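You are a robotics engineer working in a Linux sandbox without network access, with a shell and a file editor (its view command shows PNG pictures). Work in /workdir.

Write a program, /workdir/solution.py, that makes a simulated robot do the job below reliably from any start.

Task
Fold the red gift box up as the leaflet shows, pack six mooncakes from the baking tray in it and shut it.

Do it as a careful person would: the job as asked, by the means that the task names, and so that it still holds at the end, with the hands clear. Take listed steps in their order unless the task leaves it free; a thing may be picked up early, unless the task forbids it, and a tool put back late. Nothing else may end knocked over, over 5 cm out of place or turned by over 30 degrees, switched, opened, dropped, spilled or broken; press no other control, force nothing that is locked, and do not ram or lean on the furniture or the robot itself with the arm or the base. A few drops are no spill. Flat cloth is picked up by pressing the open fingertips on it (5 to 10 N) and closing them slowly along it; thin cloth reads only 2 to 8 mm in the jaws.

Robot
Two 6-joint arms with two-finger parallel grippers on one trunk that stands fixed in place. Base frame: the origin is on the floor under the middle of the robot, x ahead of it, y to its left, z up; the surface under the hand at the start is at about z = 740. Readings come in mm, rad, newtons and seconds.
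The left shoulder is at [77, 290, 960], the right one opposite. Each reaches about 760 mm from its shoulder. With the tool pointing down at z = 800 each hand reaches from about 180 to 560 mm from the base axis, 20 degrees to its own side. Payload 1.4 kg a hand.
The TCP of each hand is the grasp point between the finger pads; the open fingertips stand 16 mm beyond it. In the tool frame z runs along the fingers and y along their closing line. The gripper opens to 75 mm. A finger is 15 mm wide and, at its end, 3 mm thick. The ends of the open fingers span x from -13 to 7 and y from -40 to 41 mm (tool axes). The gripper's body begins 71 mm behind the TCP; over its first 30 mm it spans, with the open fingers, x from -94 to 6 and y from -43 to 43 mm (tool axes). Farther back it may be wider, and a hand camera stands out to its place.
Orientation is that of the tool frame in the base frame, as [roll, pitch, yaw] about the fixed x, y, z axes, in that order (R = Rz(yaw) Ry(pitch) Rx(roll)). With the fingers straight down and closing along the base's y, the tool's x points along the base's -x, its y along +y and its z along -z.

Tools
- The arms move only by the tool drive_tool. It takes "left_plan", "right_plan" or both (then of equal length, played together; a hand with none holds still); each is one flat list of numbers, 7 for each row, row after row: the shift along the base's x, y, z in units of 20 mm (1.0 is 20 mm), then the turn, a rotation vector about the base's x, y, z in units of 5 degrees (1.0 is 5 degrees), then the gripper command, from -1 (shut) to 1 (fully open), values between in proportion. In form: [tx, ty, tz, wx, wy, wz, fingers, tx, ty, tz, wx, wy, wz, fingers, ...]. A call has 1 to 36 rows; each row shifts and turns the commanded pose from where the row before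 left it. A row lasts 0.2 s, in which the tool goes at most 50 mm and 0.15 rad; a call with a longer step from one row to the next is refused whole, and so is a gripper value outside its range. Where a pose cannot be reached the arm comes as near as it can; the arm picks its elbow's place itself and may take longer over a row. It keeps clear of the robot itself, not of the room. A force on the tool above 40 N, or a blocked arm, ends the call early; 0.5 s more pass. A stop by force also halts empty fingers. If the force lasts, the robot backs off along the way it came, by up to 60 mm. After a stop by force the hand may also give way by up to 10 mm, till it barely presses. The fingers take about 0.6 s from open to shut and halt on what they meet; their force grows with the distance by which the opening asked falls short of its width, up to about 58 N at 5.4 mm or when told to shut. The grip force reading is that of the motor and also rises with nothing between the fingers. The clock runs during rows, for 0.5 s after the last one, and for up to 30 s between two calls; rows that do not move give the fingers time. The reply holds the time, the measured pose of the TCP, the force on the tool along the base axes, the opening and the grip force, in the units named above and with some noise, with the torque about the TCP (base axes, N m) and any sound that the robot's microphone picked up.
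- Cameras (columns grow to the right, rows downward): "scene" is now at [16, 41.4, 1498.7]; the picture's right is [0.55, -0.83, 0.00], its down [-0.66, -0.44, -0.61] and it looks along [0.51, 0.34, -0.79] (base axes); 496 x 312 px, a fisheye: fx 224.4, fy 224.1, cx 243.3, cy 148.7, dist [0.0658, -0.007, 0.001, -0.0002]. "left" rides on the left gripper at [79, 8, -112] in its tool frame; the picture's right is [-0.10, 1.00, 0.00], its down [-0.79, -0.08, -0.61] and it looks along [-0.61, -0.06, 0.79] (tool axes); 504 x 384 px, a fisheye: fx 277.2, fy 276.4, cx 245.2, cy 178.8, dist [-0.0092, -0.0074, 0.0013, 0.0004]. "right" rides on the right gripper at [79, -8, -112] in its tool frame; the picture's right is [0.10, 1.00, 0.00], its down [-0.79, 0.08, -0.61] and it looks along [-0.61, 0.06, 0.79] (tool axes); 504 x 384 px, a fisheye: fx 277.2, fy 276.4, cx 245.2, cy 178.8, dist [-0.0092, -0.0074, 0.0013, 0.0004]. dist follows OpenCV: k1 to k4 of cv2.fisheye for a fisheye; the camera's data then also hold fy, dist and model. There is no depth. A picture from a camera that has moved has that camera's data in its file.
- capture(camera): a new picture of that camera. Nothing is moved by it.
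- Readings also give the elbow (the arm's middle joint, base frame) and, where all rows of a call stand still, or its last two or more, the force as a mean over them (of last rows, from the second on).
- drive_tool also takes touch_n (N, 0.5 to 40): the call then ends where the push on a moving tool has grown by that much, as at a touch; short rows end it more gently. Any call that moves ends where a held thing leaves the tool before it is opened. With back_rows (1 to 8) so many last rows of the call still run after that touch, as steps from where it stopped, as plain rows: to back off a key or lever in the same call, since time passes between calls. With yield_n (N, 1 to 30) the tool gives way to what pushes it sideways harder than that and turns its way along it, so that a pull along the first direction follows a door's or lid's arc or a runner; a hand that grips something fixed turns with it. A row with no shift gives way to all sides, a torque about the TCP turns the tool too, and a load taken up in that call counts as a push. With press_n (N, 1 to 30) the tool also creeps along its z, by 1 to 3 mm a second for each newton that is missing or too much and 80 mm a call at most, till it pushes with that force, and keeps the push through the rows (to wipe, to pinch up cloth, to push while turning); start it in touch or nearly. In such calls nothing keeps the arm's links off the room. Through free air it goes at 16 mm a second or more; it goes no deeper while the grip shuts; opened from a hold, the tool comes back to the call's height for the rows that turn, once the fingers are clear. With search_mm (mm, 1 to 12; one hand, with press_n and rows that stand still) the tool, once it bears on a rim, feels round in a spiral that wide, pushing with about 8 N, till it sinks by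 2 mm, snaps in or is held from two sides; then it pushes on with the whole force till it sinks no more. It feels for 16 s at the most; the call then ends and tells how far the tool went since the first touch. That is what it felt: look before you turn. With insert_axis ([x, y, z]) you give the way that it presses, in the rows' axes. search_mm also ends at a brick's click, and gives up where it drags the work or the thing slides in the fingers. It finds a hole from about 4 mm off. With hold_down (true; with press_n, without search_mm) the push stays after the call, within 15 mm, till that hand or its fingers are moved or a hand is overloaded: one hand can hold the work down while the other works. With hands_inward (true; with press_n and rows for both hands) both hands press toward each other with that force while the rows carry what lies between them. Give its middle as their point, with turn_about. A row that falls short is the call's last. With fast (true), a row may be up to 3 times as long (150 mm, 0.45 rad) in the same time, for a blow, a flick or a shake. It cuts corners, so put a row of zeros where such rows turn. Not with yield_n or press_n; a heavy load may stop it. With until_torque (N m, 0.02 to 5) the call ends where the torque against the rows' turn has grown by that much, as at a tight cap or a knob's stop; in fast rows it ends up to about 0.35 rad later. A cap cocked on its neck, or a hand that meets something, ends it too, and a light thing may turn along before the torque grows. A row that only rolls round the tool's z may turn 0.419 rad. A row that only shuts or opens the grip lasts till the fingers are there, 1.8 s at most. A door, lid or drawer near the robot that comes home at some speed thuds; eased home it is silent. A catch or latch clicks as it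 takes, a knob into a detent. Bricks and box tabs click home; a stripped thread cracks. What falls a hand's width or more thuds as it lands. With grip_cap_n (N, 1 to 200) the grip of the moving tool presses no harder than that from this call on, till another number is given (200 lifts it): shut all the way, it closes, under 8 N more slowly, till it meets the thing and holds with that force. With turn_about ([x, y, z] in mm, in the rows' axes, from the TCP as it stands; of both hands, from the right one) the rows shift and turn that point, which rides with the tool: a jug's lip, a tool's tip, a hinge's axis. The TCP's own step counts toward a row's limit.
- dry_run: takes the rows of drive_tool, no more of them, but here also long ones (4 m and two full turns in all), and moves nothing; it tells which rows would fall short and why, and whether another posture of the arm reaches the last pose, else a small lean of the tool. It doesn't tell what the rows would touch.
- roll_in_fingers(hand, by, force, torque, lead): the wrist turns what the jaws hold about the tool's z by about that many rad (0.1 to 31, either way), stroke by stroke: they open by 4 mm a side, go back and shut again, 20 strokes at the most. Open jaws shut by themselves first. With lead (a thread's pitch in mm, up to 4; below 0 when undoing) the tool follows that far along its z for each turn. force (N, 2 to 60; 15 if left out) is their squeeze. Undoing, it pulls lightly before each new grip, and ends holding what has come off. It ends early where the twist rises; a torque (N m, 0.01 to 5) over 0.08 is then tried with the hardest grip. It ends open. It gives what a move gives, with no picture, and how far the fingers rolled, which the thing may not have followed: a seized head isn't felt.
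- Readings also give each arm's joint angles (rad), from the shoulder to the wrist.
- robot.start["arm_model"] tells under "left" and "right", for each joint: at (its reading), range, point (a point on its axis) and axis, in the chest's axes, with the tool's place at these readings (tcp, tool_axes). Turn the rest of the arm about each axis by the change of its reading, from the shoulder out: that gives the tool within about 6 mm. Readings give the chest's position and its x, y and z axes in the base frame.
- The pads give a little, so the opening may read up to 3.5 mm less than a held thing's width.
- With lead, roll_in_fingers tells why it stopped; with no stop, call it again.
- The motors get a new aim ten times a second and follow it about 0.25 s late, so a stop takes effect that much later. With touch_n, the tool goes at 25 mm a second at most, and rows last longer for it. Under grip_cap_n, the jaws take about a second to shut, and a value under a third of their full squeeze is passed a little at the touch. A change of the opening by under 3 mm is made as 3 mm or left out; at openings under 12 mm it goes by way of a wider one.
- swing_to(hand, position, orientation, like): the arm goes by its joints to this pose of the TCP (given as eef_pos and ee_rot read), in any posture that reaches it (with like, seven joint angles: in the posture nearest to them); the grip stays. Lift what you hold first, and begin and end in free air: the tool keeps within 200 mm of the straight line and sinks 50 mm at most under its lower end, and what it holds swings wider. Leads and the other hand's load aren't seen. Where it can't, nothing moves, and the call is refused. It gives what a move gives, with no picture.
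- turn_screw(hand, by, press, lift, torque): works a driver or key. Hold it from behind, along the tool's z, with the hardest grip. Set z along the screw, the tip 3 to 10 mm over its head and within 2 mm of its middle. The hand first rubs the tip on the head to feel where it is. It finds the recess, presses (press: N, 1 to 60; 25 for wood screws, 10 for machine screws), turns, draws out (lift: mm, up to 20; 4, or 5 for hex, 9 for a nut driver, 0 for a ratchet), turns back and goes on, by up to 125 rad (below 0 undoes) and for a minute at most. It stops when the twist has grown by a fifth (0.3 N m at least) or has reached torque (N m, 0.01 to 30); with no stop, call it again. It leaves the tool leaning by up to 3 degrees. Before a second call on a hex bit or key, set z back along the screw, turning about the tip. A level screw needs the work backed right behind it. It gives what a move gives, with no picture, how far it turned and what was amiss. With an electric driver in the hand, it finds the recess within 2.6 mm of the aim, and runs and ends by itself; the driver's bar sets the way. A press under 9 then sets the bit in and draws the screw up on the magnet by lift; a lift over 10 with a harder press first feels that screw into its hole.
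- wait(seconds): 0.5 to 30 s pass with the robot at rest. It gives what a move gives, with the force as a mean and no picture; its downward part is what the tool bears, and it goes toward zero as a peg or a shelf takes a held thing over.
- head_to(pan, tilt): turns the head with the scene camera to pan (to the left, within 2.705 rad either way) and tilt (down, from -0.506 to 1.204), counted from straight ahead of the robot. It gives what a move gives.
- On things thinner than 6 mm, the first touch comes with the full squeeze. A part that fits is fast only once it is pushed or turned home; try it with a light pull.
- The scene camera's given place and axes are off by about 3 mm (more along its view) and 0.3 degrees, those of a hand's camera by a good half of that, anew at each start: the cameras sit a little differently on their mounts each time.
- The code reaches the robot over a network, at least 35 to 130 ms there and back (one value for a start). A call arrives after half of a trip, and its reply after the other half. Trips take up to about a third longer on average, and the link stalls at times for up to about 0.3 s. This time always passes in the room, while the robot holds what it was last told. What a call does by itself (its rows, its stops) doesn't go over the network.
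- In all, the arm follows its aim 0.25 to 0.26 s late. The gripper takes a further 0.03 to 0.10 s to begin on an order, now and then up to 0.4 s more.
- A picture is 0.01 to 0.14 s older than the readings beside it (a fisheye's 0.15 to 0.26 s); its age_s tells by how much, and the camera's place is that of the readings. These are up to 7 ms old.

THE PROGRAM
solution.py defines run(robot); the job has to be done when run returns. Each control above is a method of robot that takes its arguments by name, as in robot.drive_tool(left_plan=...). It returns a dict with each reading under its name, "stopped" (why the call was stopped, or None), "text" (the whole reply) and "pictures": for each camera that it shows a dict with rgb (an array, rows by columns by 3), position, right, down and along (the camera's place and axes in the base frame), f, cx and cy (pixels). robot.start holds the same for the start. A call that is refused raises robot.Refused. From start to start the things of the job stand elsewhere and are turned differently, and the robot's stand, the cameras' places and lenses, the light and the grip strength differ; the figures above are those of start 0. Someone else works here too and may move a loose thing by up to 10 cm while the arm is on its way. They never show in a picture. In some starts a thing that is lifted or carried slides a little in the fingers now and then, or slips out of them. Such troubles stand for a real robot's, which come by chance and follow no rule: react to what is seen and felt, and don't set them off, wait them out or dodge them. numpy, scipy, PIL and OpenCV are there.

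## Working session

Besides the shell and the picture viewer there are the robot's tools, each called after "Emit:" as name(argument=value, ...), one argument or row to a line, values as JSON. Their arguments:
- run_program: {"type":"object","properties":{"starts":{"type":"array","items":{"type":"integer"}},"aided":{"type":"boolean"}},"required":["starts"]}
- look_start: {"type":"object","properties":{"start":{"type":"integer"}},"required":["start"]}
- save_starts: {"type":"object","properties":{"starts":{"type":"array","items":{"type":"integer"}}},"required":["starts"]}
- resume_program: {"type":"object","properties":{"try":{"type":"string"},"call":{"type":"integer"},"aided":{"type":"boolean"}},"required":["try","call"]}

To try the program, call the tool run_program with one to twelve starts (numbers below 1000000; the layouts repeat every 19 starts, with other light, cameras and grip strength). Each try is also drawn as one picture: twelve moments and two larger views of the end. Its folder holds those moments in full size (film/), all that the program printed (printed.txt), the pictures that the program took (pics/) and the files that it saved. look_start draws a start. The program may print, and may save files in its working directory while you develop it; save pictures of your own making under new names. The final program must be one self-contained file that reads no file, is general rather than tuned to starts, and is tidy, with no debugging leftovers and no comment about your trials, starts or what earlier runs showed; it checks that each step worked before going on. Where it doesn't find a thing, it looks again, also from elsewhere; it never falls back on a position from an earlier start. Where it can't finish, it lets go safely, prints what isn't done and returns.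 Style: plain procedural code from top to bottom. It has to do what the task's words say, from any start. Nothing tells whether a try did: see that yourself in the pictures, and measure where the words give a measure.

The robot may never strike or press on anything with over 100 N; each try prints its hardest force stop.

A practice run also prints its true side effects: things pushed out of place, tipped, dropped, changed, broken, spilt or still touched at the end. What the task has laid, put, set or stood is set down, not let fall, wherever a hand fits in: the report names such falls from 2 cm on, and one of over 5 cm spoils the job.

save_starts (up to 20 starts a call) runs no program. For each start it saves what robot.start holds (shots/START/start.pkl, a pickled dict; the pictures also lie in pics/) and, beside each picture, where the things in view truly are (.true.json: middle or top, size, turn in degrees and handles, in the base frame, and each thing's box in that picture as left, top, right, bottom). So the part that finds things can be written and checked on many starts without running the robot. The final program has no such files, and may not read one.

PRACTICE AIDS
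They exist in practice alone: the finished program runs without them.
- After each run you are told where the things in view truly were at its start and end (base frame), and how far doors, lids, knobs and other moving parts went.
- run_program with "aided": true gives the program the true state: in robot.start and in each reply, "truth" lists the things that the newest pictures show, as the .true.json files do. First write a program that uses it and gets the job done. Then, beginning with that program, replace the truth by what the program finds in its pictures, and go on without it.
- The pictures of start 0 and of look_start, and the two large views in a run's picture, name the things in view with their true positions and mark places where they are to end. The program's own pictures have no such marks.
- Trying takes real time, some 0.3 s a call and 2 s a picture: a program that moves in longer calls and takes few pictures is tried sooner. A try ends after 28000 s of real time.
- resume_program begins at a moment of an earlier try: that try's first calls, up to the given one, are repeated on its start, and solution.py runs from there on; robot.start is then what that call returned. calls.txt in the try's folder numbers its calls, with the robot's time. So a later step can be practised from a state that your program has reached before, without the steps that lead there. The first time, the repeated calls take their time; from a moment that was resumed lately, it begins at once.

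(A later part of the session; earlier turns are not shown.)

```bash
cd /workdir/src; cat p5_plan.py p6_strokes.py
```

```text
# ---------------------------------------------------------------- planning

def hand_spheres():
    """The shut gripper as spheres in the tool frame: centre, radius, and the finger (1, -1, 0) each belongs to."""
    spheres = []
    for z, count in ((15, 2), (9, 2), (2, 3), (-5, 3), (-13, 3), (-23, 4), (-35, 4), (-50, 4)):
        r = np.interp(z, (-50, -13, 15), (11, 3.5, 1))
        for x in np.linspace(np.interp(z, (-50, -13, 15), (-62, -28, -6)) + r, 6 - r, count):
            spheres += [(x, s * r, z, r, s) for s in (1, -1)]
    spheres += [(x, y, -78, 17, 0) for x in (-79, -56, -32, -9) for y in (-28, 0, 28)]
    spheres += [(x, y, z, 5, 0) for x in (-90, 2) for y in (-39, 39) for z in (-67, -90)]
    spheres += [(-44, 0, -125, 38, 0), (81, 0, -117, 28, 0), (45, 0, -122, 14, 0), (15, 0, -127, 12, 0)]
    spheres = np.array(spheres, float)
    return spheres[:, :3], spheres[:, 3], spheres[:, 4]


HAND_CENTRES, HAND_RADII, FINGER = hand_spheres()
RADII = np.r_[HAND_RADII, 38, 37, 35, 42, [47.0] * 12]
FINGER_ENDS = 34
ROOM_WANTED, ROOM_NEEDED = 14.0, 2.0


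def block(place, size):
    """An obstacle: the inverse of its middle's pose, and half its size."""
    return inverse(place), np.array(size) / 2


BODY = [block(pose(place=(29, 0, 850)), (300, 900, 24)), block(pose(place=(0, 0, 1000)), (200, 160, 1400))]
PANEL_BLOCKS = [(pose(place=(*(p.outline.min(0) + p.outline.max(0)) / 2, CARD / 2)), (*np.ptp(p.outline, axis=0), CARD))
                for p in PANELS.values()]


def box_blocks(angles):
    """The panels as obstacles, with these creases changed from what is believed."""
    key = tuple(np.round(shape_with(angles), 1))
    if key not in S.blocks:
        S.blocks[key] = [block(place @ middle, size) for place, (middle, size) in zip(placed_panels(key[:6], key[6:]), PANEL_BLOCKS)]
    return S.blocks[key]


def arm_spheres(hand, tools, gaps):
    """For each tool pose, the centres of the spheres that make up gripper and arm; the upper arm's come last."""
    arm = S.arm[hand]
    q = np.radians(joints_for(arm, tools))[:, :, None]
    local = HAND_CENTRES + np.multiply.outer(np.broadcast_to(gaps, len(tools)), FINGER / 2)[..., None] * Y
    gripper = local @ tools[:, :3, :3].transpose(0, 2, 1) + tools[:, None, :3, 3]
    out = np.cos(q[:, 0]) * X - arm.side * np.sin(q[:, 0]) * Y
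    pitch = q[:, 1:4].sum(1)
    wrist = tools[:, :3, 3] - HAND * tools[:, :3, 2] - HAND_SIDE * tools[:, :3, 0]
    cuff = wrist - WRIST * (np.sin(pitch) * out + np.cos(pitch) * Z)
    shoulder = arm.base + SHOULDER * out
    elbow = shoulder + UPPER_ARM * (np.sin(q[:, 1]) * out + np.cos(q[:, 1]) * Z)
    crank = elbow + CRANK * (np.sin(q[:, 1] + q[:, 2]) * Z - np.cos(q[:, 1] + q[:, 2]) * out)
    outward = np.sin(pitch) * Z - np.cos(pitch) * out
    motor = [wrist + 69 * outward, 0.3 * wrist + 0.7 * cuff + 37 * outward]
    links = [motor, np.linspace(wrist, cuff, 3)[:2], np.linspace(cuff, crank, 6), np.linspace(elbow, shoulder, 6)]
    return np.concatenate([gripper, np.concatenate(links).transpose(1, 0, 2)], 1)


def distances(centres, blocks):
    """From each sphere of an arm to each obstacle."""
    places, halves = (np.array(a) for a in zip(*blocks))
    local = np.einsum("mij,...j->...mi", places[:, :3, :3], centres) + places[:, :3, 3]
    return np.linalg.norm(np.maximum(np.abs(local) - halves, 0), axis=-1) - RADII[:, None]


def apart(first, second, radii=(RADII, RADII)):
    """The least distance between two sets of spheres, for each pose."""
    square = (first ** 2).sum(-1)[..., None] + (second ** 2).sum(-1)[..., None, :] - 2 * first @ np.swapaxes(second, -1, -2)
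    return (np.sqrt(np.maximum(square, 0)) - radii[0][:, None] - radii[1]).min((-2, -1))


def room_from_robot(centres):
    """How far an arm stays from the robot's body, and its gripper from its own upper arm."""
    count = len(HAND_RADII)
    return np.minimum(distances(centres, BODY)[:, :-3].min((1, 2)), apart(centres[:, :count], centres[:, -6:], (HAND_RADII, RADII[-6:])))


def room_from_things(centres, angles, touched):
    """How far an arm stays from the table and all on it.  The fingers' ends are free to touch the named things."""
    names = ["table", *PANELS, *S.things]
    blocks = [block(pose(place=(0, 0, TABLE - 500)), (4000, 4000, 1000)), *box_blocks(angles), *S.things.values()]
    gaps = distances(centres, blocks)
    near = [name in touched for name in names]
    gaps[..., :FINGER_ENDS, near] = np.inf
    gaps[..., :np.count_nonzero(FINGER), near] += 8
    return gaps.min((1, 2))


def arm_now(hand):
    """An arm's spheres where it is, and where it is told to be."""
    return [arm_spheres(hand, tool[None], S.gap[hand]) for tool in (tool_pose(hand), S.aim[hand])]


def review(hand, path, touched):
    """Rate a path: its penalty for tight spots, and the arm's spheres along it, as they are and as they are aimed."""
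    arm = S.arm[hand]
    q = joints_for(arm, np.array([p.tool for p in path]))
    spare = slack(arm, q).min()
    if spare < 5 or np.abs(np.diff(q, axis=0)).max() > 60:
        return None
    room, real = np.inf, []
    for last, point in zip(path[:1] + path, path):
        step = difference(point.tool, last.tool)
        shares = np.linspace(1, 0, int(np.linalg.norm(step * (1, 1, 1, 2, 2, 2)) / 16) + 1, endpoint=False)
        real.append(arm_spheres(hand, np.array([nudged(last.tool, t * step) for t in shares]), point.gap))
        room = min(room, room_from_things(real[-1], point.angles, touched).min())
        if room < ROOM_NEEDED:
            return None
    real = np.concatenate(real)
    aims = np.array([aim_for(hand, joints, 0, p.push) for joints, p in zip(q, path)])
    aimed = arm_spheres(hand, aims, [p.gap for p in path])
    spare = min(spare, slack(arm, joints_for(arm, aims)).min() + 3.5)
    room = min(room, room_from_robot(real).min() - 5, room_from_robot(aimed).min() - 8)
    if spare < 5 or room < ROOM_NEEDED:
        return None
    return SimpleNamespace(penalty=1.5 * max(ROOM_WANTED - room, 0) + max(14 - spare, 0), spheres=(real, aimed), path=path)


def crowding(first, second):
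    """The penalty for two arms coming close, each given as it is and as it is aimed."""
    room = min(apart(a, b).min() for a, b in zip(first, second))
    return np.inf if room < 8 else max(25 - room, 0)


def other(hand):
    return HANDS[1 - HANDS.index(hand)]


def choose(choices, touched, holds=None):
    """The best of the choices (cost, function that gives a path), for either hand.  With holds, choices of the same
    kind for the other hand, also the best hold that leaves room for it.  Returns cost, hand, stroke and hold."""
    S.blocks, best, held = {}, (np.inf, None, None, None), {}
    holds = holds and sorted(holds, key=lambda choice: choice[0])
    resting = {hand: [arm_spheres(hand, RESTS[hand][None], 75)] * 2 for hand in HANDS}
    for cost, stroke in sorted(choices, key=lambda choice: choice[0]):
        if cost >= best[0] - 4:
            break
        path = stroke()
        for hand in HANDS:
            work = review(hand, path, touched)
            if work and not holds:
                best = min(best, (cost + work.penalty + crowding(work.spheres, resting[other(hand)]), hand, stroke, None), key=lambda b: b[0])
            for i, (hold_cost, hold) in enumerate(holds if work and holds else ()):
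                total = cost + work.penalty + hold_cost
                if total >= best[0] - 2:
                    break
                if (hand, i) not in held:
                    held[hand, i] = review(other(hand), hold(), HELD)
                if held[hand, i] and total + held[hand, i].penalty < best[0]:
                    pressing = [spheres[-1:] for spheres in held[hand, i].spheres]
                    total += held[hand, i].penalty + crowding(work.spheres, pressing)
                    if total < best[0] and all(room_from_things(pressing[0], p.angles, HELD) > 4 for p in path):
                        best = (total, hand, stroke, hold)
    return best


LEANS = [(0, 0)] + [(lean, way) for lean in (10, 20, 30, 40, 50) for way in np.arange(0, 360, 600 / lean)]
ROTATIONS = np.array([turn(turn(Z, way)[0], lean) @ turn(Z, spin) @ DOWN for lean, way in LEANS for spin in range(0, 360, 20)])
TURNS = np.degrees(np.arccos(np.clip((np.einsum("aij,bij->ab", ROTATIONS, ROTATIONS) - 1) / 2, -1, 1)))


def steered(stroke, touched):
    """Choices for a stroke that may take another orientation at each waypoint: for either hand the cheapest sequence
    of orientations, found by dynamic programming, and such as keep the hand more to its own side."""
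    stages, choices = stroke(repeat(ROTATIONS)), []
    for hand in HANDS:
        arm, fitting = S.arm[hand], []
        for point in stages:
            spare = slack(arm, joints_for(arm, point.tool))
            own = point.cost + (1 + ROTATIONS[:, 2, 2]) * 25
            index = np.flatnonzero((spare > 7) & (own < 30))
            centres = arm_spheres(hand, point.tool[index], point.gap)
            room = np.minimum(room_from_things(centres, point.angles, touched), room_from_robot(centres) - 12)
            tight = np.maximum(ROOM_WANTED - room, 0) ** 2 / 2 + np.maximum(16 - spare[index], 0) ** 2 / 3
            free = room > ROOM_NEEDED + 1
            fitting.append((index[free], own[index][free], tight[free], centres[free, :len(HAND_RADII)].mean(1)))
        for aside in (0 * X, arm.side * Y, arm.side * Y + X, arm.side * Y - X) if all(len(f[0]) for f in fitting) else ():
            total, trail, last = np.zeros(len(ROTATIONS)), [], np.arange(len(ROTATIONS))
            for index, own, tight, middle in fitting:
                turning = TURNS[np.ix_(last, index)]
                ways = total[:, None] + np.where(turning < 27, (turning / 6) ** 2, np.inf)
                total, last = ways.min(0) + own + tight - 0.5 * middle @ aside, index
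                trail.append(ways.argmin(0))
            pick, rots, cost = total.argmin(), [], 0
            for (index, own, _, _), back in zip(fitting[::-1], trail[::-1]):
                rots, cost, pick = [ROTATIONS[index[pick]]] + rots, cost + own[pick] / len(stages), back[pick]
            if np.isfinite(total.min()):
                choices.append((cost, partial(stroke, rots)))
    return choices


def route(hand, tool, gap):
    """Waypoints through free air from where the hand is to a pose: straight by the joints, or by a detour."""
    arm, neighbour = S.arm[hand], arm_now(other(hand))
    start, end = joints_for(arm, tool_pose(hand)), joints_for(arm, tool)

    def room(q):
        centres = arm_spheres(hand, np.array([chain(arm, joints)[0] for joints in q]), max(gap, S.gap[hand]))
        return np.min([room_from_things(centres, {}, ()), room_from_robot(centres), *(apart(centres, n) - 5 for n in neighbour)])
    needed = min(25, room([start, end]) - 3)
    chance = np.random.default_rng(0)
    for spread in np.linspace(0, 40, 300):
        vias = np.linspace(start, end, 4) + spread * np.outer((0, 1, 1, 0), chance.normal(size=6) - 0.6 * np.eye(6)[1])
        q = np.vstack([np.linspace(a, b, int(np.abs((b - a) * (1, 1, 1, 0.5, 0.5, 0.4)).max() / 3) + 2)[1:] for a, b in zip(vias, vias[1:])])
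        if slack(arm, q).min() > min(3, slack(arm, start) - 1) and room(q) > needed:
            return [step_to(chain(arm, joints)[0], gap, speed=220) for joints in q[::-1][::3][::-1]]
    raise Failed(f"the {hand} hand finds no free way")


def travel(hand, tool, gap):
    if not go(hand, *route(hand, tool, gap), step_to(tool, gap)):
        raise Failed(f"the {hand} hand was stopped on its way")


def overshoot(hand):
    """How far the fingertip has run past its waypoint, as a share of the lead that the aim has for the push."""
    goal, q = S.goal[hand], read_joints(hand)
    pushing, idle = (carry(aim_for(hand, q, 0, share * goal.push), TIP * Z) for share in (1, 0))
    past = carry(tool_pose(hand), TIP * Z) - carry(goal.tool, TIP * Z)
    return past @ unit(goal.push) / max((pushing - idle) @ unit(goal.push), 6)


def follow(hand, path):
    """Run along a path and do what its waypoints ask for on arrival.  Guessed forces are corrected from waypoint to
    waypoint.  Tells whether all of it was done."""
    gain, batch = 1.0, []
    for point in path:
        batch.append(SimpleNamespace(**{**vars(point), "push": point.push * (gain if point.guessed else 1)}))
        if point.then or point.guessed or point is path[-1] or getattr(S, 'stepwise', 0) and len(path) > 5:
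            if not go(hand, *batch) or (point.then and point.then(hand) is False):
                return False
            if point.guessed:
                gain = np.clip(gain * np.clip(1 - 0.8 * overshoot(hand), 0.65, 1.35), 0.4, 1.8); log('   gain', round(gain, 2), batch[-1].push)
            batch = []
    return True

# ---------------------------------------------------------------- strokes

RESTS = {"left": pose(turn(Z, 25) @ DOWN, (280, 410, 1000)), "right": pose(turn(Z, -5) @ DOWN, (300, -320, 1000))}
SIDES = {"left": 1, "right": -1}
HELD = ("table", *PANELS)
STIFFNESS = 1.1      # N mm that it takes to fold 1 mm of crease
CREASE_LENGTHS = {"side": 147, "ear": 46, "front": 203, "top": 198, "inner": 198, "back": 203, "lid": 194, "flap": 184, "wing": 131}


def moment(crease):
    return STIFFNESS * CREASE_LENGTHS[crease.split()[-1]]


def pointing(along, closing):
    """The tool's orientation with its fingers along one direction, closing as nearly as can be along another."""
    z = unit(along)
    x = unit(np.cross(closing, z))
    return np.column_stack([x, np.cross(z, x), z])


def on_box(rot, point, place, gap, push=(0, 0, 0), **more):
    """A waypoint given in the box frame: this point of the tool is to be at that place.  rot may be an array of them."""
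    box, tool = box_pose(), np.tile(np.eye(4), (*rot.shape[:-2], 1, 1))
    tool[..., :3, :3], tool[..., :3, 3] = rot, place - rot @ point
    return step_to(box @ tool, gap, np.array(push, float) @ box[:3, :3].T, **more)


def backed_off(point, by, speed=140):
    """A waypoint in free air, shifted from another."""
    return step_to(shifted(point.tool, by), point.gap, speed=speed, angles=point.angles)


def lowest_corner(rot, y):
    """The point of a fingertip's edge, this far from the tool's middle, that is nearest to the table."""
    return np.array([-6 * np.clip(8 * rot[2, 0], -1, 1), y, TIP])


def with_children(crease):
    return [crease] + [name for child, p in PANELS.items() if p.parent == crease for name in with_children(child)]


def panel_at(panel, angles):
    return panel_poses({**bends(), **angles})[panel]


def lever(crease, angles, place):
    """How a place of the box moves as a crease bends, in mm for each rad."""
    frame = panel_at(crease, angles)
    return np.cross(frame[:3, :3] @ PANELS[crease].axis, place - carry(frame, PANELS[crease].pivot))


def hold_path(spot, rot, force, brace):
    """Press the box's floor onto the table with the shut fingers."""
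    def at(z, push=(0, 0, 0), **more):
        return on_box(rot, lowest_corner(rot, 0), np.r_[spot, z], 0, push, **more)
    return [at(100), at(12, speed=100), at(CARD, speed=30), at(CARD, -force * Z, speed=60), at(CARD, np.r_[brace, -force], speed=60)]


FLOOR_SPOTS = [(u, v) for u in (-42, 0, 42) for v in (-66, 0, 66)]


def holds(force, best, brace=(0, 0), spots=FLOOR_SPOTS):
    """Ways to hold the box down, near the best spot if there is room."""
    leans = [(0, 0)] + [(lean, way) for lean in (14, 28, 40) for way in range(0, 360, 45)]
    return [(np.hypot(u - best[0], v - best[1]) / 12 + (lean / 12) ** 2,
             partial(hold_path, (u, v), turn(turn(Z, way)[0], lean) @ turn(Z, spin) @ DOWN, force, brace))
            for u, v in spots for lean, way in leans for spin in range(0, 360, 45)]


def clamp_path(wall, spot, rot, force):
    """Pinch a standing wall, which sets it upright, and press the box onto the table by it."""
    place = carry(panel_at(wall, {wall: 90}), np.r_[spot, CARD / 2])

    def at(gap, back=0, push=(0, 0, 0), **more):
        return on_box(rot, (TIP + back) * Z, place, gap, push, **more)
    return [at(50, 85), at(50, speed=70, then=partial(squeeze, force=200, seconds=0)), at(0), at(0, 0, -force * Z, speed=60, angles={wall: 90})]


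def clamps(force):
    """Ways to hold the box by a side wall."""
    return [((pitch / 18) ** 2, partial(clamp_path, name + " side", (u, s * 118), turn(X, s) @ turn(Y, -pitch) @ pointing(-Z, flip * Y), force))
            for name, s in SIDES.items() for u in (-15, 15, 35) for pitch in range(-36, 37, 12) for flip in (1, -1)]


def lift_path(crease, panel, rim, inward, rot, squeeze, top):
    """Start a crease: the pad of one finger slides along the table against a panel's cut edge and takes it up by
    friction.  If the panel does not hang on the crease, the whole blank tilts up about it."""
    gap, down, hinge = 34, -6 * Z, PANELS[crease]
    sense = 1 if panel in with_children(crease) else -1
    pad = lowest_corner(rot, -np.sign(rot[:, 1] @ inward) * gap / 2)
    rim = carry(panel_at(panel, {}), np.r_[rim, 0]) * (1, 1, 0)
    pull = 1.8 * moment(crease) / np.linalg.norm(lever(crease, {}, rim))

    def at(place, push=(0, 0, 0), along=0, **more):
        return on_box(turn(hinge.axis, sense * along) @ rot, pad, place, gap, push, **more)

    def raised(angle, share):
        bend = about(hinge.pivot, hinge.axis, sense * angle)
        changes = tipped(crease, angle) if sense < 0 else {crease: angle}
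        push = squeeze * bend[:3, :3] @ inward + share * pull * bend[:3, 2]
        return at(carry(bend, rim), push, 0.85 * max(angle - 8, 0), speed=40 + 1.5 * angle, angles=changes)
    outside, rest = rim - 6 * inward, 0.5 * (top - 20)
    path = [at(outside + 70 * Z), at(outside + 9 * Z, speed=100), at(outside - Z, speed=25),
            at(outside, down, speed=40, then=partial(rests_on, level=0)),
            at(rim, down + 3 * inward, speed=25), at(rim, down + (squeeze + 1) * inward, speed=40)]
    path += [raised(angle, min(angle / 10, 1)) for angle in (0, 3, 8, 16, 24, 32, top)]
    path[-1].then = partial(keep_still, seconds=1)
    path += [raised(angle, 0) for angle in np.linspace(top, rest, 4)[1:]]
    loose = backed_off(path[-1], -14 * box_pose()[:3, :3] @ inward, 40)
    return path + [loose, backed_off(loose, 60 * Z)]


def lifts(crease, rims, squeeze, top):
    """Ways to start a crease, at any of these places: cost, panel, place on its rim, and the direction onto it."""
    return [(cost + (pitch / 14) ** 2,
             partial(lift_path, crease, panel, rim, inward, turn(np.cross(inward, Z), 11) @ turn(inward, pitch) @ pointing(-Z, flip * inward), squeeze, top))
            for cost, panel, rim, inward in rims for pitch in range(-40, 41, 10) for flip in (1, -1)]


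def tipped(crease, angle, raised=0):
    """What changes when the box tips up about a crease whose panel stays on the table."""
    hinge = PANELS[crease]
    middle = carry(box_pose() @ about(hinge.pivot, hinge.axis, -angle), np.zeros(3)) + raised * Z
    return {crease: angle, **dict(zip(("roll", "pitch", "x", "y", "z"), (*(-angle * hinge.axis[:2]), *middle)))}


def tilt_path(crease, wall, spot, rot, top):
    """Start a crease with the table's help: pinch a side wall hard and tip the box up about the crease."""
    hinge, place = PANELS[crease], carry(panel_at(wall, {wall: 90}), np.r_[spot, CARD / 2])

    def at(angle, gap, back=0, **more):
        bend, raised = about(hinge.pivot, hinge.axis, -angle), min(angle / 2, 9)
        changes = {**tipped(crease, angle, raised), wall: 90}
        return on_box(bend[:3, :3] @ rot, (TIP + back) * Z, carry(bend, place) + raised * Z, gap, angles=changes, **more)
    path = [at(0, 44, 90), at(0, 44, speed=70, then=partial(squeeze, force=200, seconds=0))]
    path += [at(angle, 0, speed=70) for angle in np.linspace(0, top, 6)[1:]]
    path[-1].then = partial(keep_still, seconds=3)
    path += [at(angle, 0, speed=70) for angle in np.linspace(top, 0, 5)[1:]]
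    path += [at(0, 44), at(0, 44, 75)]
    path[-1].angles = {crease: 0.55 * (top - 25)}
    return path


def contact(crease, panel, angles, rim, inward, rot, overlap, finger=0):
    """Where a fingertip must be to bear on a panel's outer face, reaching over a place of its rim, and the force that
    folds the crease from there.  A finger that stands steeper than the panel bears on the rim with its flank."""
    def part(vectors, direction, least):
        return np.maximum(vectors @ direction, least)[..., None]
    frame = panel_at(panel, angles)
    edge, normal, across, along = carry(frame, np.r_[rim, 0]), frame[:3, 2], frame[:3, :3] @ inward, rot[..., 2]
    steep = part(along, -normal, 0)
    way = np.where(steep, along, across)
    tip = edge + way * np.minimum(overlap / np.hypot(steep, part(way, across, 0.4)), (edge[2] - 1.5) / part(way, -Z, 0.01))
    press = unit(normal * part(along, across, 0.05) + across * steep)
    used = FINGER * finger >= abs(finger) if finger else FINGER != 0
    points = (HAND_CENTRES[used] - TIP * Z) @ np.swapaxes(rot, -1, -2) + (tip - edge)[..., None, :]
    depths = [(points @ d + HAND_RADII[used]) / part(press, d, 0.01) for d in (normal, across)]
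    tip = tip - press * np.minimum(*depths).max(-1, keepdims=True)
    push = unit(press + 0.35 * normal)
    arm = (lever(crease, angles, np.where(steep, edge, tip)) * push).sum(-1, keepdims=True)
    return tip, push * np.minimum(moment(crease) / np.maximum(arm, 1), 9)


def overhang(rot, normal):
    """By how much the shut fingers, 29 mm up, stand out beyond their tips in a direction."""
    reach = (normal @ rot) @ HAND_CENTRES.T + HAND_RADII
    return reach[..., HAND_CENTRES[:, 2] == -13].max(-1) - reach[..., HAND_CENTRES[:, 2] == 15].max(-1)


def sweep_path(crease, panel, rim, inward, overlap, course, hold, rest, by_tip, rots):
    """Fold a crease by pushing a panel with the shut fingers through a course of angles; then let it spring back.
    Each waypoint has its own orientation.  by_tip asks that the fingers' flanks stay off the panel's rim."""
    rots = iter(rots)

    def at(angles, share=1, away=0, up=0, **more):
        rot = next(rots)
        tip, push = contact(crease, panel, angles, rim, inward, rot, overlap)
        tip = tip - away * unit(push * (1, 1, 0.2))
        tip[..., 2] = np.maximum(tip[..., 2], 1 + 6 * abs(rot[..., 2, 0])) + up
        cost = by_tip * share * (np.maximum(overhang(rot, panel_at(panel, angles)[:3, 2]) + 3, 0) / 1.8) ** 2
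        return on_box(rot, TIP * Z, tip, 0, share * push, angles=angles, cost=cost, **more)
    path = [at(course[0], 0, 12, up, speed=speed) for up, speed in ((80, 140), (45, 140), (10, 140), (0, 40))]
    path += [at(course[0], 0.5, speed=40)] + [at(angles, speed=70, guessed=True) for angles in course[1:] + course[-1:]]
    path[-1].then = partial(keep_still, seconds=hold)
    path += [at(angles, 0, speed=90) for angles in course[-2::-1] if angles[crease] > rest + 10]
    return path + [at({**course[-1], crease: rest}, 0, 12, up, speed=speed) for up, speed in ((0, 90), (35, 140), (70, 140))]


def keep_still(hand, seconds):
    if seconds:
        take_reply(S.robot.wait(seconds=seconds)); S.calls += 1; S.last = S.now; log('wait', tstr())


def sweeps(crease, panel, rims, lean, overlap, course, hold, rest):
    """Ways to push a panel over: the fingers lean in across the rim, with their flat side first if they can."""
    choices = []
    for cost, rim, inward, toward in rims:
        for pitch in range(-36, 37, 12):
            for spin in (0, 25, -25, 50, -50):
                for flip in (1, -1):
                    rot = turn(np.cross(toward, Z), lean) @ turn(toward, pitch) @ turn(Z, spin) @ pointing(-Z, flip * toward)
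                    if rot[:, 0] @ toward > -0.2:
                        choices.append((cost + (pitch / 14) ** 2 + (spin / 16) ** 2, partial(sweep_path, crease, panel, rim, inward, overlap, course, hold, rest, False, repeat(rot))))
    return choices


def course_of(crease, end, **fixed):
    start = bends()[crease]
    return [{**fixed, crease: angle} for angle in np.linspace(start, end, int(abs(end - start) / 16) + 2)]


def roll_path(creases, panel, rim, inward, rot, course, grip, hold, rest):
    """Fold a panel right over.  The leading finger pushes it round; from half way on the other finger backs the
    panel that it hangs on, and in the end the two squeeze the fold."""
    base = PANELS[creases[0]].parent
    back = panel_at(base, course[-1])
    face, normal = carry(back, PANELS[creases[0]].pivot * (1, 1, 0)), back[:3, 2]
    finger = np.sign(rot[:, 1] @ normal)

    def at(angles, share=1, away=0, **more):
        fold = sum(angles.get(c, 0) for c in creases)
        crease = creases[-1] if angles.get(creases[-1], 0) > 0 else creases[0] if fold > 0 else course_crease
        overlap = np.interp(angles[course_crease], (25, 70), (24, 19))
        tip, push = contact(crease, panel, angles, rim, inward, rot, overlap, finger)
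        tip = tip - away * unit(push)
        gap = np.interp(fold, (15, 75), (14, 62)) if fold < 91 else min((tip - face) @ normal + np.interp(fold, (90, 125), (22, 0)), 62)
        push = push - (fold > 91) * (push @ normal) * normal
        return on_box(rot, np.array([0, finger * gap / 2, TIP]), tip, gap, share * push, angles=angles, **more)
    course_crease = base if base in course[0] else "back"
    first = at(course[0], 0, 14, speed=60)
    path = [backed_off(first, -60 * first.tool[:3, 2]), first, at(course[0], 0.4, speed=60)] + [at(angles, speed=60, guessed=True) for angles in course[1:-1]]
    last = at(course[-1], 0, speed=40, then=partial(squeeze, force=grip, seconds=hold))
    freed = step_to(shifted(last.tool, 14 * finger * last.tool[:3, 1]), last.gap + 44, angles=rest, speed=70)
    return path + [last, freed, backed_off(freed, -75 * freed.tool[:3, 2])]


def squeeze(hand, force, seconds):
    """Shut the fingers with this force where the hand is."""
    send({hand: [(S.aim[hand], 0)] * 7}, grip_cap_n=force)
    keep_still(hand, seconds)


def twist_path(v, rot, leaning, top, rest):
    """Start the flap's fold: one finger hooks the lid upright, both pinch the flap and turn it while the lid leans back."""
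    finger = np.sign(rot[0, 1])

    def hooking(angles, share=1, away=0):
        tip, push = contact("back", "flap", angles, (311, v), -X, rot, 22, finger)
        return on_box(rot, np.array([0, finger * 25, TIP]), tip + away * X, 50, share * push, speed=70, angles=angles)
    upright = {"back": 88, "flap": 0}
    grasp = inverse(panel_at("flap", upright))[:3, :3] @ rot

    def pinching(angles, gap, back=0, **more):
        frame = panel_at("flap", angles)
        return on_box(frame[:3, :3] @ grasp, (TIP + back) * Z, carry(frame, (283, v, CARD / 2)), gap, angles=angles, **more)
    course = course_of("back", 88)
    first = hooking(course[0], 0, 18)
    path = [backed_off(first, 55 * Z), first] + [hooking(angles) for angles in course]
    path.append(pinching(upright, 12, speed=50, then=partial(squeeze, force=15, seconds=0)))
    path += [pinching({"back": 88 + t * (leaning - 88), "flap": t * top}, 0, speed=90) for t in np.linspace(0.15, 1, 7)]
    path[-1].then = partial(keep_still, seconds=4)
    eased = {"back": bends()["back"], "flap": rest}
    return path + [pinching(eased, 0, speed=90), pinching(eased, 44), pinching(eased, 44, 70)]


def shift_path(wall, spot, rot, target):
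    """Slide the box to another pose (x, y, yaw), pinching a standing wall at this spot; rot is the tool's in the wall's frame."""
    grasp = panel_at(wall, {}) @ pose(rot, np.r_[spot, CARD / 2] - TIP * rot[:, 2])

    def at(share, gap, back=0, **more):
        changes = {name: S.mean[SHAPE.index(name)] * (1 - share) + share * value for name, value in zip(("x", "y", "yaw"), target)}
        return step_to(box_pose(shape_with(changes)[BOX]) @ grasp @ pose(place=-back * Z), gap, angles=changes, **more)
    path = [at(0, 44, 90), at(0, 44, speed=70, then=partial(squeeze, force=15, seconds=0))]
    return path + [at(share, 0, speed=60) for share in (0.25, 0.5, 0.75, 1)] + [at(1, 44), at(1, 44, 80)]
```

```bash
cd /workdir/src; cat p7_steps.py dev.py xc.py x9.py; cat ../tmp/p6_draft.py | head -80
```

```text
# ---------------------------------------------------------------- the steps of the job

def go_to_rest(hand):
    travel(hand, RESTS[hand], 75)


def carry_out(choices, touched, hold_choices=None):
    """Plan a stroke, hold the box with the other hand if it takes that, make the stroke and take both hands away."""
    cost, hand, stroke, hold = choose(choices, ("table", *touched), hold_choices)
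    log('PLAN', show((cost, hand, stroke, hold)))
    if hand is None:
        raise Failed("no pose of the hands fits")
    if hold:
        travel(other(hand), hold()[0].tool, hold()[0].gap)
        look(other(hand))
        holding = hold()
        follow(other(hand), holding)
        for name, value in holding[-1].angles.items():
            expect(name, value, 2)
        box_may_have_moved(3); cheat()
    travel(hand, stroke()[0].tool, stroke()[0].gap)
    look(hand)
    path = stroke()
    allowed(hand, path)
    done = follow(hand, path)
    if not done:
        raise Failed("stopped")
    if hold:
        go(other(hand), *[step_to(p.tool, p.gap, speed=80) for p in holding[-2::-1]])
    for name, value in path[-1].angles.items():
        if name in CREASES or name in ('x', 'y', 'yaw') and not hold:
            expect(name, value, 8)
    box_may_have_moved(3)
    cheat()
    look(hand)
    for each in (hand, other(hand))[:1 + bool(hold)]:
        go_to_rest(each)
    look("scene")
    cheat()


def side_lift_job(name):
    s, far = SIDES[name], other(name) + " side"
    rims = [(abs(u) / 20, far, (u, -s * 151.2), s * Y) for u in (0, -45, 45)]
    return lifts(name + " side", rims, 7 if bends()[far] < 6 else 4, 40), list(PANELS), holds(18, (0, 126 * s), (0, -2 * s), [(u, 126 * s) for u in (0, -35, 35)])


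def side_sweep_job(name):
    s, crease = SIDES[name], name + " side"
    rims = [(abs(u) / 20, (u, s * 151.2), -s * Y, -s * Y) for u in (0, -45, 45)]
    return sweeps(crease, crease, rims, 30, 14, course_of(crease, 155), 10, 88), with_children(crease), holds(20, (0, -66 * s), (0, 2 * s))


def ear_job(name, end, top, wait=0):
    s, e, crease = SIDES[name], -1 if end == "front" else 1, f"{name} {end} ear"
    stroke = partial(sweep_path, crease, crease, (e * 123, s * 143), -s * Y, 29, course_of(crease, top), wait, 0.57 * top, True)
    return steered(stroke, ("table", crease, end)), [crease, end], holds(14, (0, -66 * s))


def tilt_job(crease, top):
    e = 1 if crease == "back" else -1
    choices = [((pitch / 18) ** 2 + (30 - e * u) / 8,
                partial(tilt_path, crease, name + " side", (u, s * 116), turn(Y, -pitch) @ pointing(-Z, flip * Y), top))
               for name, s in SIDES.items() for u in (e * 30, 0) for pitch in range(-50, 51, 10) for flip in (1, -1)]
    return choices, ["left side", "right side", "floor"], None


def front_roll_job():
    course = course_of("front", 90) + [{"front": 90, "top": min(b, 90), "inner": max(b - 90, 0)} for b in range(15, 166, 15)]
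    choices = [(abs(v) / 30 + (pitch / 14) ** 2 + (lean / 6) ** 2,
                partial(roll_path, ("top", "inner"), "inner", (-179, v), X, turn(Y, -lean) @ turn(X, pitch) @ pointing(-Z, flip * X), course, 30, 0, {"front": 90, "top": 90, "inner": 90}))
               for v in (0, -28, 28) for pitch in range(-36, 37, 12) for lean in (0, 8, -8) for flip in (1, -1)]
    return choices, [*with_children("front"), "left front ear", "right front ear", "floor"], clamps(12)


def back_sweep_job():
    rims = [(0, (u, s * 138.6), -s * Y, -s * Y) for s in (1, -1) for u in (190, 220)]
    choices = [c for rim in rims for c in sweeps("back", ("left" if rim[1][1] > 0 else "right") + " wing", [rim], 50, 20, course_of("back", 90), 5, 50)]
    return choices, with_children("back"), holds(18, (0, 0))


def wing_job(name, s):
    crease = name + " wing"
    course = course_of("back", 90) + [{"back": 90, crease: a} for a in range(15, 166, 15)]
    choices = [(((pitch - 25) / 15) ** 2 + (lean / 7) ** 2,
                partial(roll_path, (crease,), crease, (180, s * 138.6), -s * Y, turn(Z, lean) @ pointing(turn(X, s * pitch) @ (-s * Y), flip * X), course, 12, 10, {"back": 55, crease: 95}))
               for pitch in range(0, 61, 10) for lean in (0, 8, -8, 16, -16) for flip in (1, -1)]
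    return choices, with_children("back"), holds(18, (-42, -66 * s))


def flap_twist_job():
    choices = [(abs(v) / 40 + (pitch / 15) ** 2 + abs(leaning - 60) / 10,
                partial(twist_path, v, turn(X, pitch) @ pointing(-Z, flip * X), leaning, 105, 58))
               for v in (0, -55, 55) for pitch in range(-45, 46, 15) for flip in (1, -1) for leaning in (45, 60, 75)]
    return choices, with_children("back"), holds(15, (-42, 0))


def flap_roll_job():
    start = bends()["flap"]
    course = course_of("back", 90, flap=start) + [{"back": 90, "flap": a} for a in np.linspace(start, 165, 8)[1:]]
    choices = [(abs(v) / 40 + (pitch / 15) ** 2 + (lean / 7) ** 2,
                partial(roll_path, ("flap",), "flap", (311, v), -X, turn(Y, lean) @ turn(X, pitch) @ pointing(-Z, flip * X), course, 12, 10, {"back": 55, "flap": 100}))
               for v in (0, -45, 45) for pitch in range(-45, 46, 15) for lean in (0, -8, -16) for flip in (1, -1)]
    return choices, with_children("back"), holds(15, (-42, 0))


def shift_job(target):
    locked = bends()["inner"] > 80
    walls = [("front", (-98, v), X) for v in (0, -60, 60)] if locked else [(n + " side", (u, s * 122), -s * Y) for n, s in (("left", 1), ("right", -1)) for u in (0, -40, 40) if bends()[n + " side"] > 50]
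    choices = [((pitch / 18) ** 2, partial(shift_path, wall, spot, turn(Z, pitch) @ pointing(inward, flip * Z), target))
               for wall, spot, inward in walls for pitch in range(-45, 46, 15) for flip in (1, -1)]
    return choices, ['left side', 'right side'] if not locked else with_children('front'), None

# ---------------------------------------------------------------- development only
import pickle, os
np.set_printoptions(precision=1, suppress=True, linewidth=220)
LOG = open('log.txt', 'w')
TRUE_NAMES = {'front wall': 'front', 'wall top': 'top', 'inner wall': 'inner', 'back wall': 'back', 'lid': 'lid', 'left lid wing': 'left wing', 'right lid wing': 'right wing'}
def log(*a):
    print(*a, file=LOG, flush=True)
def truth(reply=None):
    out = {}
    for t in (reply or S.last).get('truth', []):
        n = t['name']
        if n == 'red gift box': out['box'] = (*t['centre'], t['yaw'] + 90, t['tilt'])
        elif n.startswith('red gift box ') and 'now' in t:
            n = n[13:]; n = TRUE_NAMES.get(n, n)
            out[n if n in CREASES else 'flap'] = t['now']
    return out
def short(n): return ''.join(w[0] for w in n.split()) if ' ' in n else n
def tstr():
    t = truth()
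    return ' '.join(f"{short(k)}={np.round(v).astype(int)}" for k, v in t.items() if k == 'box' or abs(v - (S.seen.get(k, 0))) >= 1.5 or (S.goal['left'] and k in S.goal['left'].angles) or (S.goal['right'] and k in S.goal['right'].angles))
S.calls = 0; S.shots = 0; S.seen = {}
def trace(kind, a, b):
    if kind == 'drive':
        S.calls += 1; S.last = a; B = inverse(box_pose())
        for h in b:
            tip = carry(B @ tool_pose(h), TIP * Z); g = S.goal[h]
            e = tip - carry(B @ g.tool, TIP * Z) if g else 0
            log(f"#{S.calls} t={a['time']:.0f} {h[0]} tip", tip, 'e', e, [round(v) for k, v in g.angles.items() if k in CREASES] if g else '', 'F', B[:3, :3] @ a[h + '_contact_force'], 'gap', a[h + '_finger_gap'], a[h + '_grip_force'], a['stopped'] or '', '|', tstr(), [l for l in a['text'].split('\n') if 'sound' in l or 'heard' in l or 'short' in l or 'click' in l] or '')
    elif kind == 'picture':
        S.calls += 1; S.last = a
    elif kind == 'fit':
        fit, view = a, b; S.shots += 1
        im = cv2.resize(view.rgb[:, :, ::-1], None, fx=2, fy=2, interpolation=cv2.INTER_CUBIC)
        cs, _ = cv2.findContours(view.hidden.astype(np.uint8), cv2.RETR_LIST, cv2.CHAIN_APPROX_NONE)
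        cv2.drawContours(im, [c * 2 for c in cs], -1, (200, 100, 0), 1)
        if fit is not None:
            for p, ok in zip(fit.pixels, fit.agree): cv2.circle(im, tuple(np.round(2 * p + .5).astype(int)), 1, (0, 255, 0) if ok else (0, 255, 255), -1)
            log(f"#{S.calls} look {view.name} n={len(fit.agree)} ok={fit.agree.mean():.2f} chi={fit.surprise:.0f} box", (S.mean[BOX] + fit.y[6:12])[[0, 1, 5]], ' '.join(f'{short(k)}={v:.0f}' for k, v in zip(CREASES, S.mean[BENDS] + fit.y[12:]) if abs(v - S.seen.get(k, 0)) > 3), '|', tstr())
        cv2.putText(im, f'#{S.calls}', (5, 25), 0, .8, (0, 255, 255), 2)
        cv2.imwrite(f'v{S.calls:03d}_{view.name}.jpg', im)
def save_state(name):
    pickle.dump({k: v for k, v in vars(S).items() if k != 'robot'}, open(f'state_{name}.pkl', 'wb')); log('STATE', name, 'after call', S.calls)
def load_state(robot, path):
    vars(S).update(pickle.load(open(path, 'rb'))); S.robot = robot; S.seen = bends()

def show(best):
    c,h,st,ho=best
    if h is None: return 'NONE'
    d=lambda r: f"z{np.round(r[:,2],1)}x{np.round(r[:,0],1)}"
    rot=box_pose()[:3,:3].T@st()[2].tool[:3,:3]
    rim=[a for a in st.args if isinstance(a,tuple) and len(a)==2 and not isinstance(a[0],str)]
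    return f"{c:4.0f} {st.func.__name__[:-5]} {h[0]} {rim[0] if rim else ''} {d(rot)}" + (f" hold {ho.args[:1+(ho.func is clamp_path)]} {d(ho.args[1+(ho.func is clamp_path)])}" if ho else '')
def cheat():
    t = truth(); S.seen.update(t)
    for k, v in t.items():
        if k != 'box' and abs(bends()[k] - v) > 3: log('  cheat', k, round(bends()[k]), v); expect(k, v, 2)
def things_from_truth(reply):
    n = 0
    for t in reply.get('truth', []):
        if t['name'] in ('baking tray', 'mooncake'):
            n += 1; S.things[t['name'] + str(n)] = block(pose(turn(Z, t['yaw']), t['centre']), t['size'])
def hand_rot(hand, place, lean, spin=0, roll=0):
    d = np.asarray(place)[:2] - S.arm[hand].points[0][:2]
    return turn(Z, np.degrees(np.arctan2(d[1], d[0]))) @ turn(Y, -lean) @ turn(X, roll) @ turn(Z, spin) @ DOWN
def calibrate(robot):
    begin(robot); things_from_truth(robot.start)
    move({h: [step_to(RESTS[h], 75, speed=200)] for h in HANDS})
    take_reply(robot.head_to(pan=0.35, tilt=1.1)); S.calls += 1
    view = take_picture('scene'); log('search', search_box(view), S.mean[BOX])
    fit = fit_box(view); trace('fit', fit, view); accept(fit)
    for hand, views in [('left', [(0, 0, 130, 5, 0, 0), (-30, 20, 80, 15, 45, 10), (0, 0, 60, 15, -35, -15)]), ('right', [(-30, -60, 130, 25, 0, 0), (-30, -50, 80, 35, -50, 10), (-30, -50, 60, 30, 30, -15)])]:
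        for u, v, z, lean, spin, roll in views:
            p = carry(box_pose(), (u, v, z))
            travel(hand, pose(hand_rot(hand, p, lean, spin, roll), p), 75)
            look(hand)
        go_to_rest(hand)
    look('scene')
def peek(cam='scene'):
    S.last = S.robot.capture(camera=cam); S.calls += 1; log('peek', tstr())
def do(name, job):
    log('=====', name)
    carry_out(*job); save_state(name)
def guarded(f):
    def run(robot):
        import traceback
        try: f(robot)
        except Exception: log(traceback.format_exc()[-900:]); peek()
    return run
def spring(hand):
    """force from the joints' deflection, box frame, with friction taken off in the sense last moved"""
    arm, q = S.arm[hand], read_joints(hand)
    tool, points, axes = chain(arm, q)
    J = np.cross(axes, carry(tool, TIP * Z) - points) / 1000
    d = joints_for(arm, S.aim[hand]) - q
    f = np.linalg.lstsq(J * GIVE[:, None] / LAG[:, None], (d - LAG * S.sense[hand]) / LAG, rcond=None)[0]
    return box_pose()[:3, :3].T @ f
STEPS = [('ll', lambda: side_lift_job('left')), ('rl', lambda: side_lift_job('right')), ('ls', lambda: side_sweep_job('left')), ('rs', lambda: side_sweep_job('right')),
         ('lbe', lambda: ear_job('left', 'back', 156, 2)), ('lfe', lambda: ear_job('left', 'front', 160, 3)), ('rfe', lambda: ear_job('right', 'front', 160, 3)),
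         ('fl', lambda: tilt_job('front', 68)), ('fr', front_roll_job),
         ('shift', lambda: shift_job((340, 150, 10))), ('rbe', lambda: ear_job('right', 'back', 156, 2)), ('bl', lambda: tilt_job('back', 42)), ('bs', back_sweep_job), ('ft', flap_twist_job), ('fq', flap_roll_job),
         ('wl', lambda: wing_job('left', 1)), ('wr', lambda: wing_job('right', -1))]
def steps(robot, state, first, last, watch=()):
    load_state(robot, '/workdir/runs/' + state + '.pkl'); S.watch = watch
    names = [n for n, _ in STEPS]
    for name, job in STEPS[names.index(first):names.index(last) + 1]:
        S.stepwise = name in getattr(S, 'watch', ())
        do(name, job())
        t = truth()
        if name in ('ll', 'rl', 'fl', 'bl') and t.get({'ll': 'left side', 'rl': 'right side', 'fl': 'front', 'bl': 'back'}[name], 9) < 4: raise Failed('lift')
@guarded
def run(robot):
    load_state(robot, '/workdir/runs/057_start2/state_fl.pkl')
    choices, touched, hc = front_roll_job()
    cost, hand, stroke, hold = choose(choices, ("table", *touched), hc)
    travel(other(hand), hold()[0].tool, hold()[0].gap); look(other(hand)); holding = hold(); follow(other(hand), holding); cheat()
    travel(hand, stroke()[0].tool, stroke()[0].gap); look(hand)
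    path = stroke()
    n = next(i for i, p in enumerate(path) if p.angles.get('inner') == 30)
    path[n].gap += 8; path[n].tool = shifted(path[n].tool, -4 * box_pose()[:3, 0])
    follow(hand, path[:n + 1]); cheat(); save_state('rolled')
    S.calls = S.calls
    p = path[n + 2]; g = S.goal[hand]
    go(hand, step_to(shifted(g.tool, -3 * Z), g.gap, g.push * 1.2))
    squeeze(hand, 25, 0); log(S.last['text'][-300:]); save_state('sq1')
    squeeze(hand, 200, 1); log(S.last['text'][-300:]); save_state('sq2')
    peek()

# ---------------------------------------------------------------- strokes

RESTS = {"left": pose(turn(Z, 25) @ DOWN, (280, 410, 1000)), "right": pose(turn(Z, -5) @ DOWN, (300, -320, 1000))}
SIDES = {"left": 1, "right": -1}
HELD = ("table", *PANELS)
STIFFNESS = 1.1      # N mm that it takes to fold 1 mm of crease
CREASE_LENGTHS = {"side": 147, "ear": 46, "front": 203, "top": 198, "inner": 198, "back": 203, "lid": 194, "flap": 184, "wing": 131}


def moment(crease):
    return STIFFNESS * CREASE_LENGTHS[crease.split()[-1]]


def pointing(along, closing):
    """The tool's orientation with its fingers along one direction, closing as nearly as can be along another."""
    z = unit(along)
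    x = unit(np.cross(closing, z))
    return np.column_stack([x, np.cross(z, x), z])


def on_box(rot, point, place, gap, push=(0, 0, 0), **more):
    """A waypoint given in the box frame: this point of the tool is to be at that place.  rot may be an array of them."""
    box, tool = box_pose(), np.tile(np.eye(4), (*rot.shape[:-2], 1, 1))
    tool[..., :3, :3], tool[..., :3, 3] = rot, place - rot @ point
    return step_to(box @ tool, gap, np.array(push, float) @ box[:3, :3].T, **more)


def backed_off(point, by, speed=140):
    """A waypoint in free air, shifted from another."""
    return step_to(shifted(point.tool, by), point.gap, speed=speed, angles=point.angles)


def lowest_corner(rot, y):
    """The point of a fingertip's edge, this far from the tool's middle, that is nearest to the table."""
    return np.array([-6 * np.clip(8 * rot[2, 0], -1, 1), y, TIP])


def with_children(crease):
    return [crease] + [name for child, p in PANELS.items() if p.parent == crease for name in with_children(child)]


def panel_at(panel, angles):
    return panel_poses({**bends(), **angles})[panel]


def lever(crease, angles, place):
    """How a place of the box moves as a crease bends, in mm for each rad."""
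    frame = panel_at(crease, angles)
    return np.cross(frame[:3, :3] @ PANELS[crease].axis, place - carry(frame, PANELS[crease].pivot))


def hold_path(spot, rot, force, brace):
    """Press the box's floor onto the table with the shut fingers."""
    def at(z, push=(0, 0, 0), **more):
        return on_box(rot, lowest_corner(rot, 0), np.r_[spot, z], 0, push, **more)
    return [at(100), at(12, speed=100), at(CARD, speed=30), at(CARD, -force * Z, speed=60), at(CARD, np.r_[brace, -force], speed=60)]


FLOOR_SPOTS = [(u, v) for u in (-42, 0, 42) for v in (-66, 0, 66)]


def holds(force, best, brace=(0, 0), spots=FLOOR_SPOTS):
    """Ways to hold the box down, near the best spot if there is room."""
    leans = [(0, 0)] + [(lean, way) for lean in (14, 28, 40) for way in range(0, 360, 45)]
    return [(np.hypot(u - best[0], v - best[1]) / 12 + (lean / 12) ** 2,
             partial(hold_path, (u, v), turn(turn(Z, way)[0], lean) @ turn(Z, spin) @ DOWN, force, brace))
            for u, v in spots for lean, way in leans for spin in range(0, 360, 45)]


def clamp_path(wall, spot, rot, force):
    """Pinch a standing wall, which sets it upright, and press the box onto the table by it."""
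    place = carry(panel_at(wall, {wall: 90}), np.r_[spot, CARD / 2])

    def at(gap, back=0, push=(0, 0, 0), **more):
        return on_box(rot, (TIP + back) * Z, place, gap, push, **more)
    return [at(50, 85), at(50, speed=70, then=partial(squeeze, force=200, seconds=0)), at(0), at(0, 0, -force * Z, speed=60, angles={wall: 90})]


def clamps(force):
```

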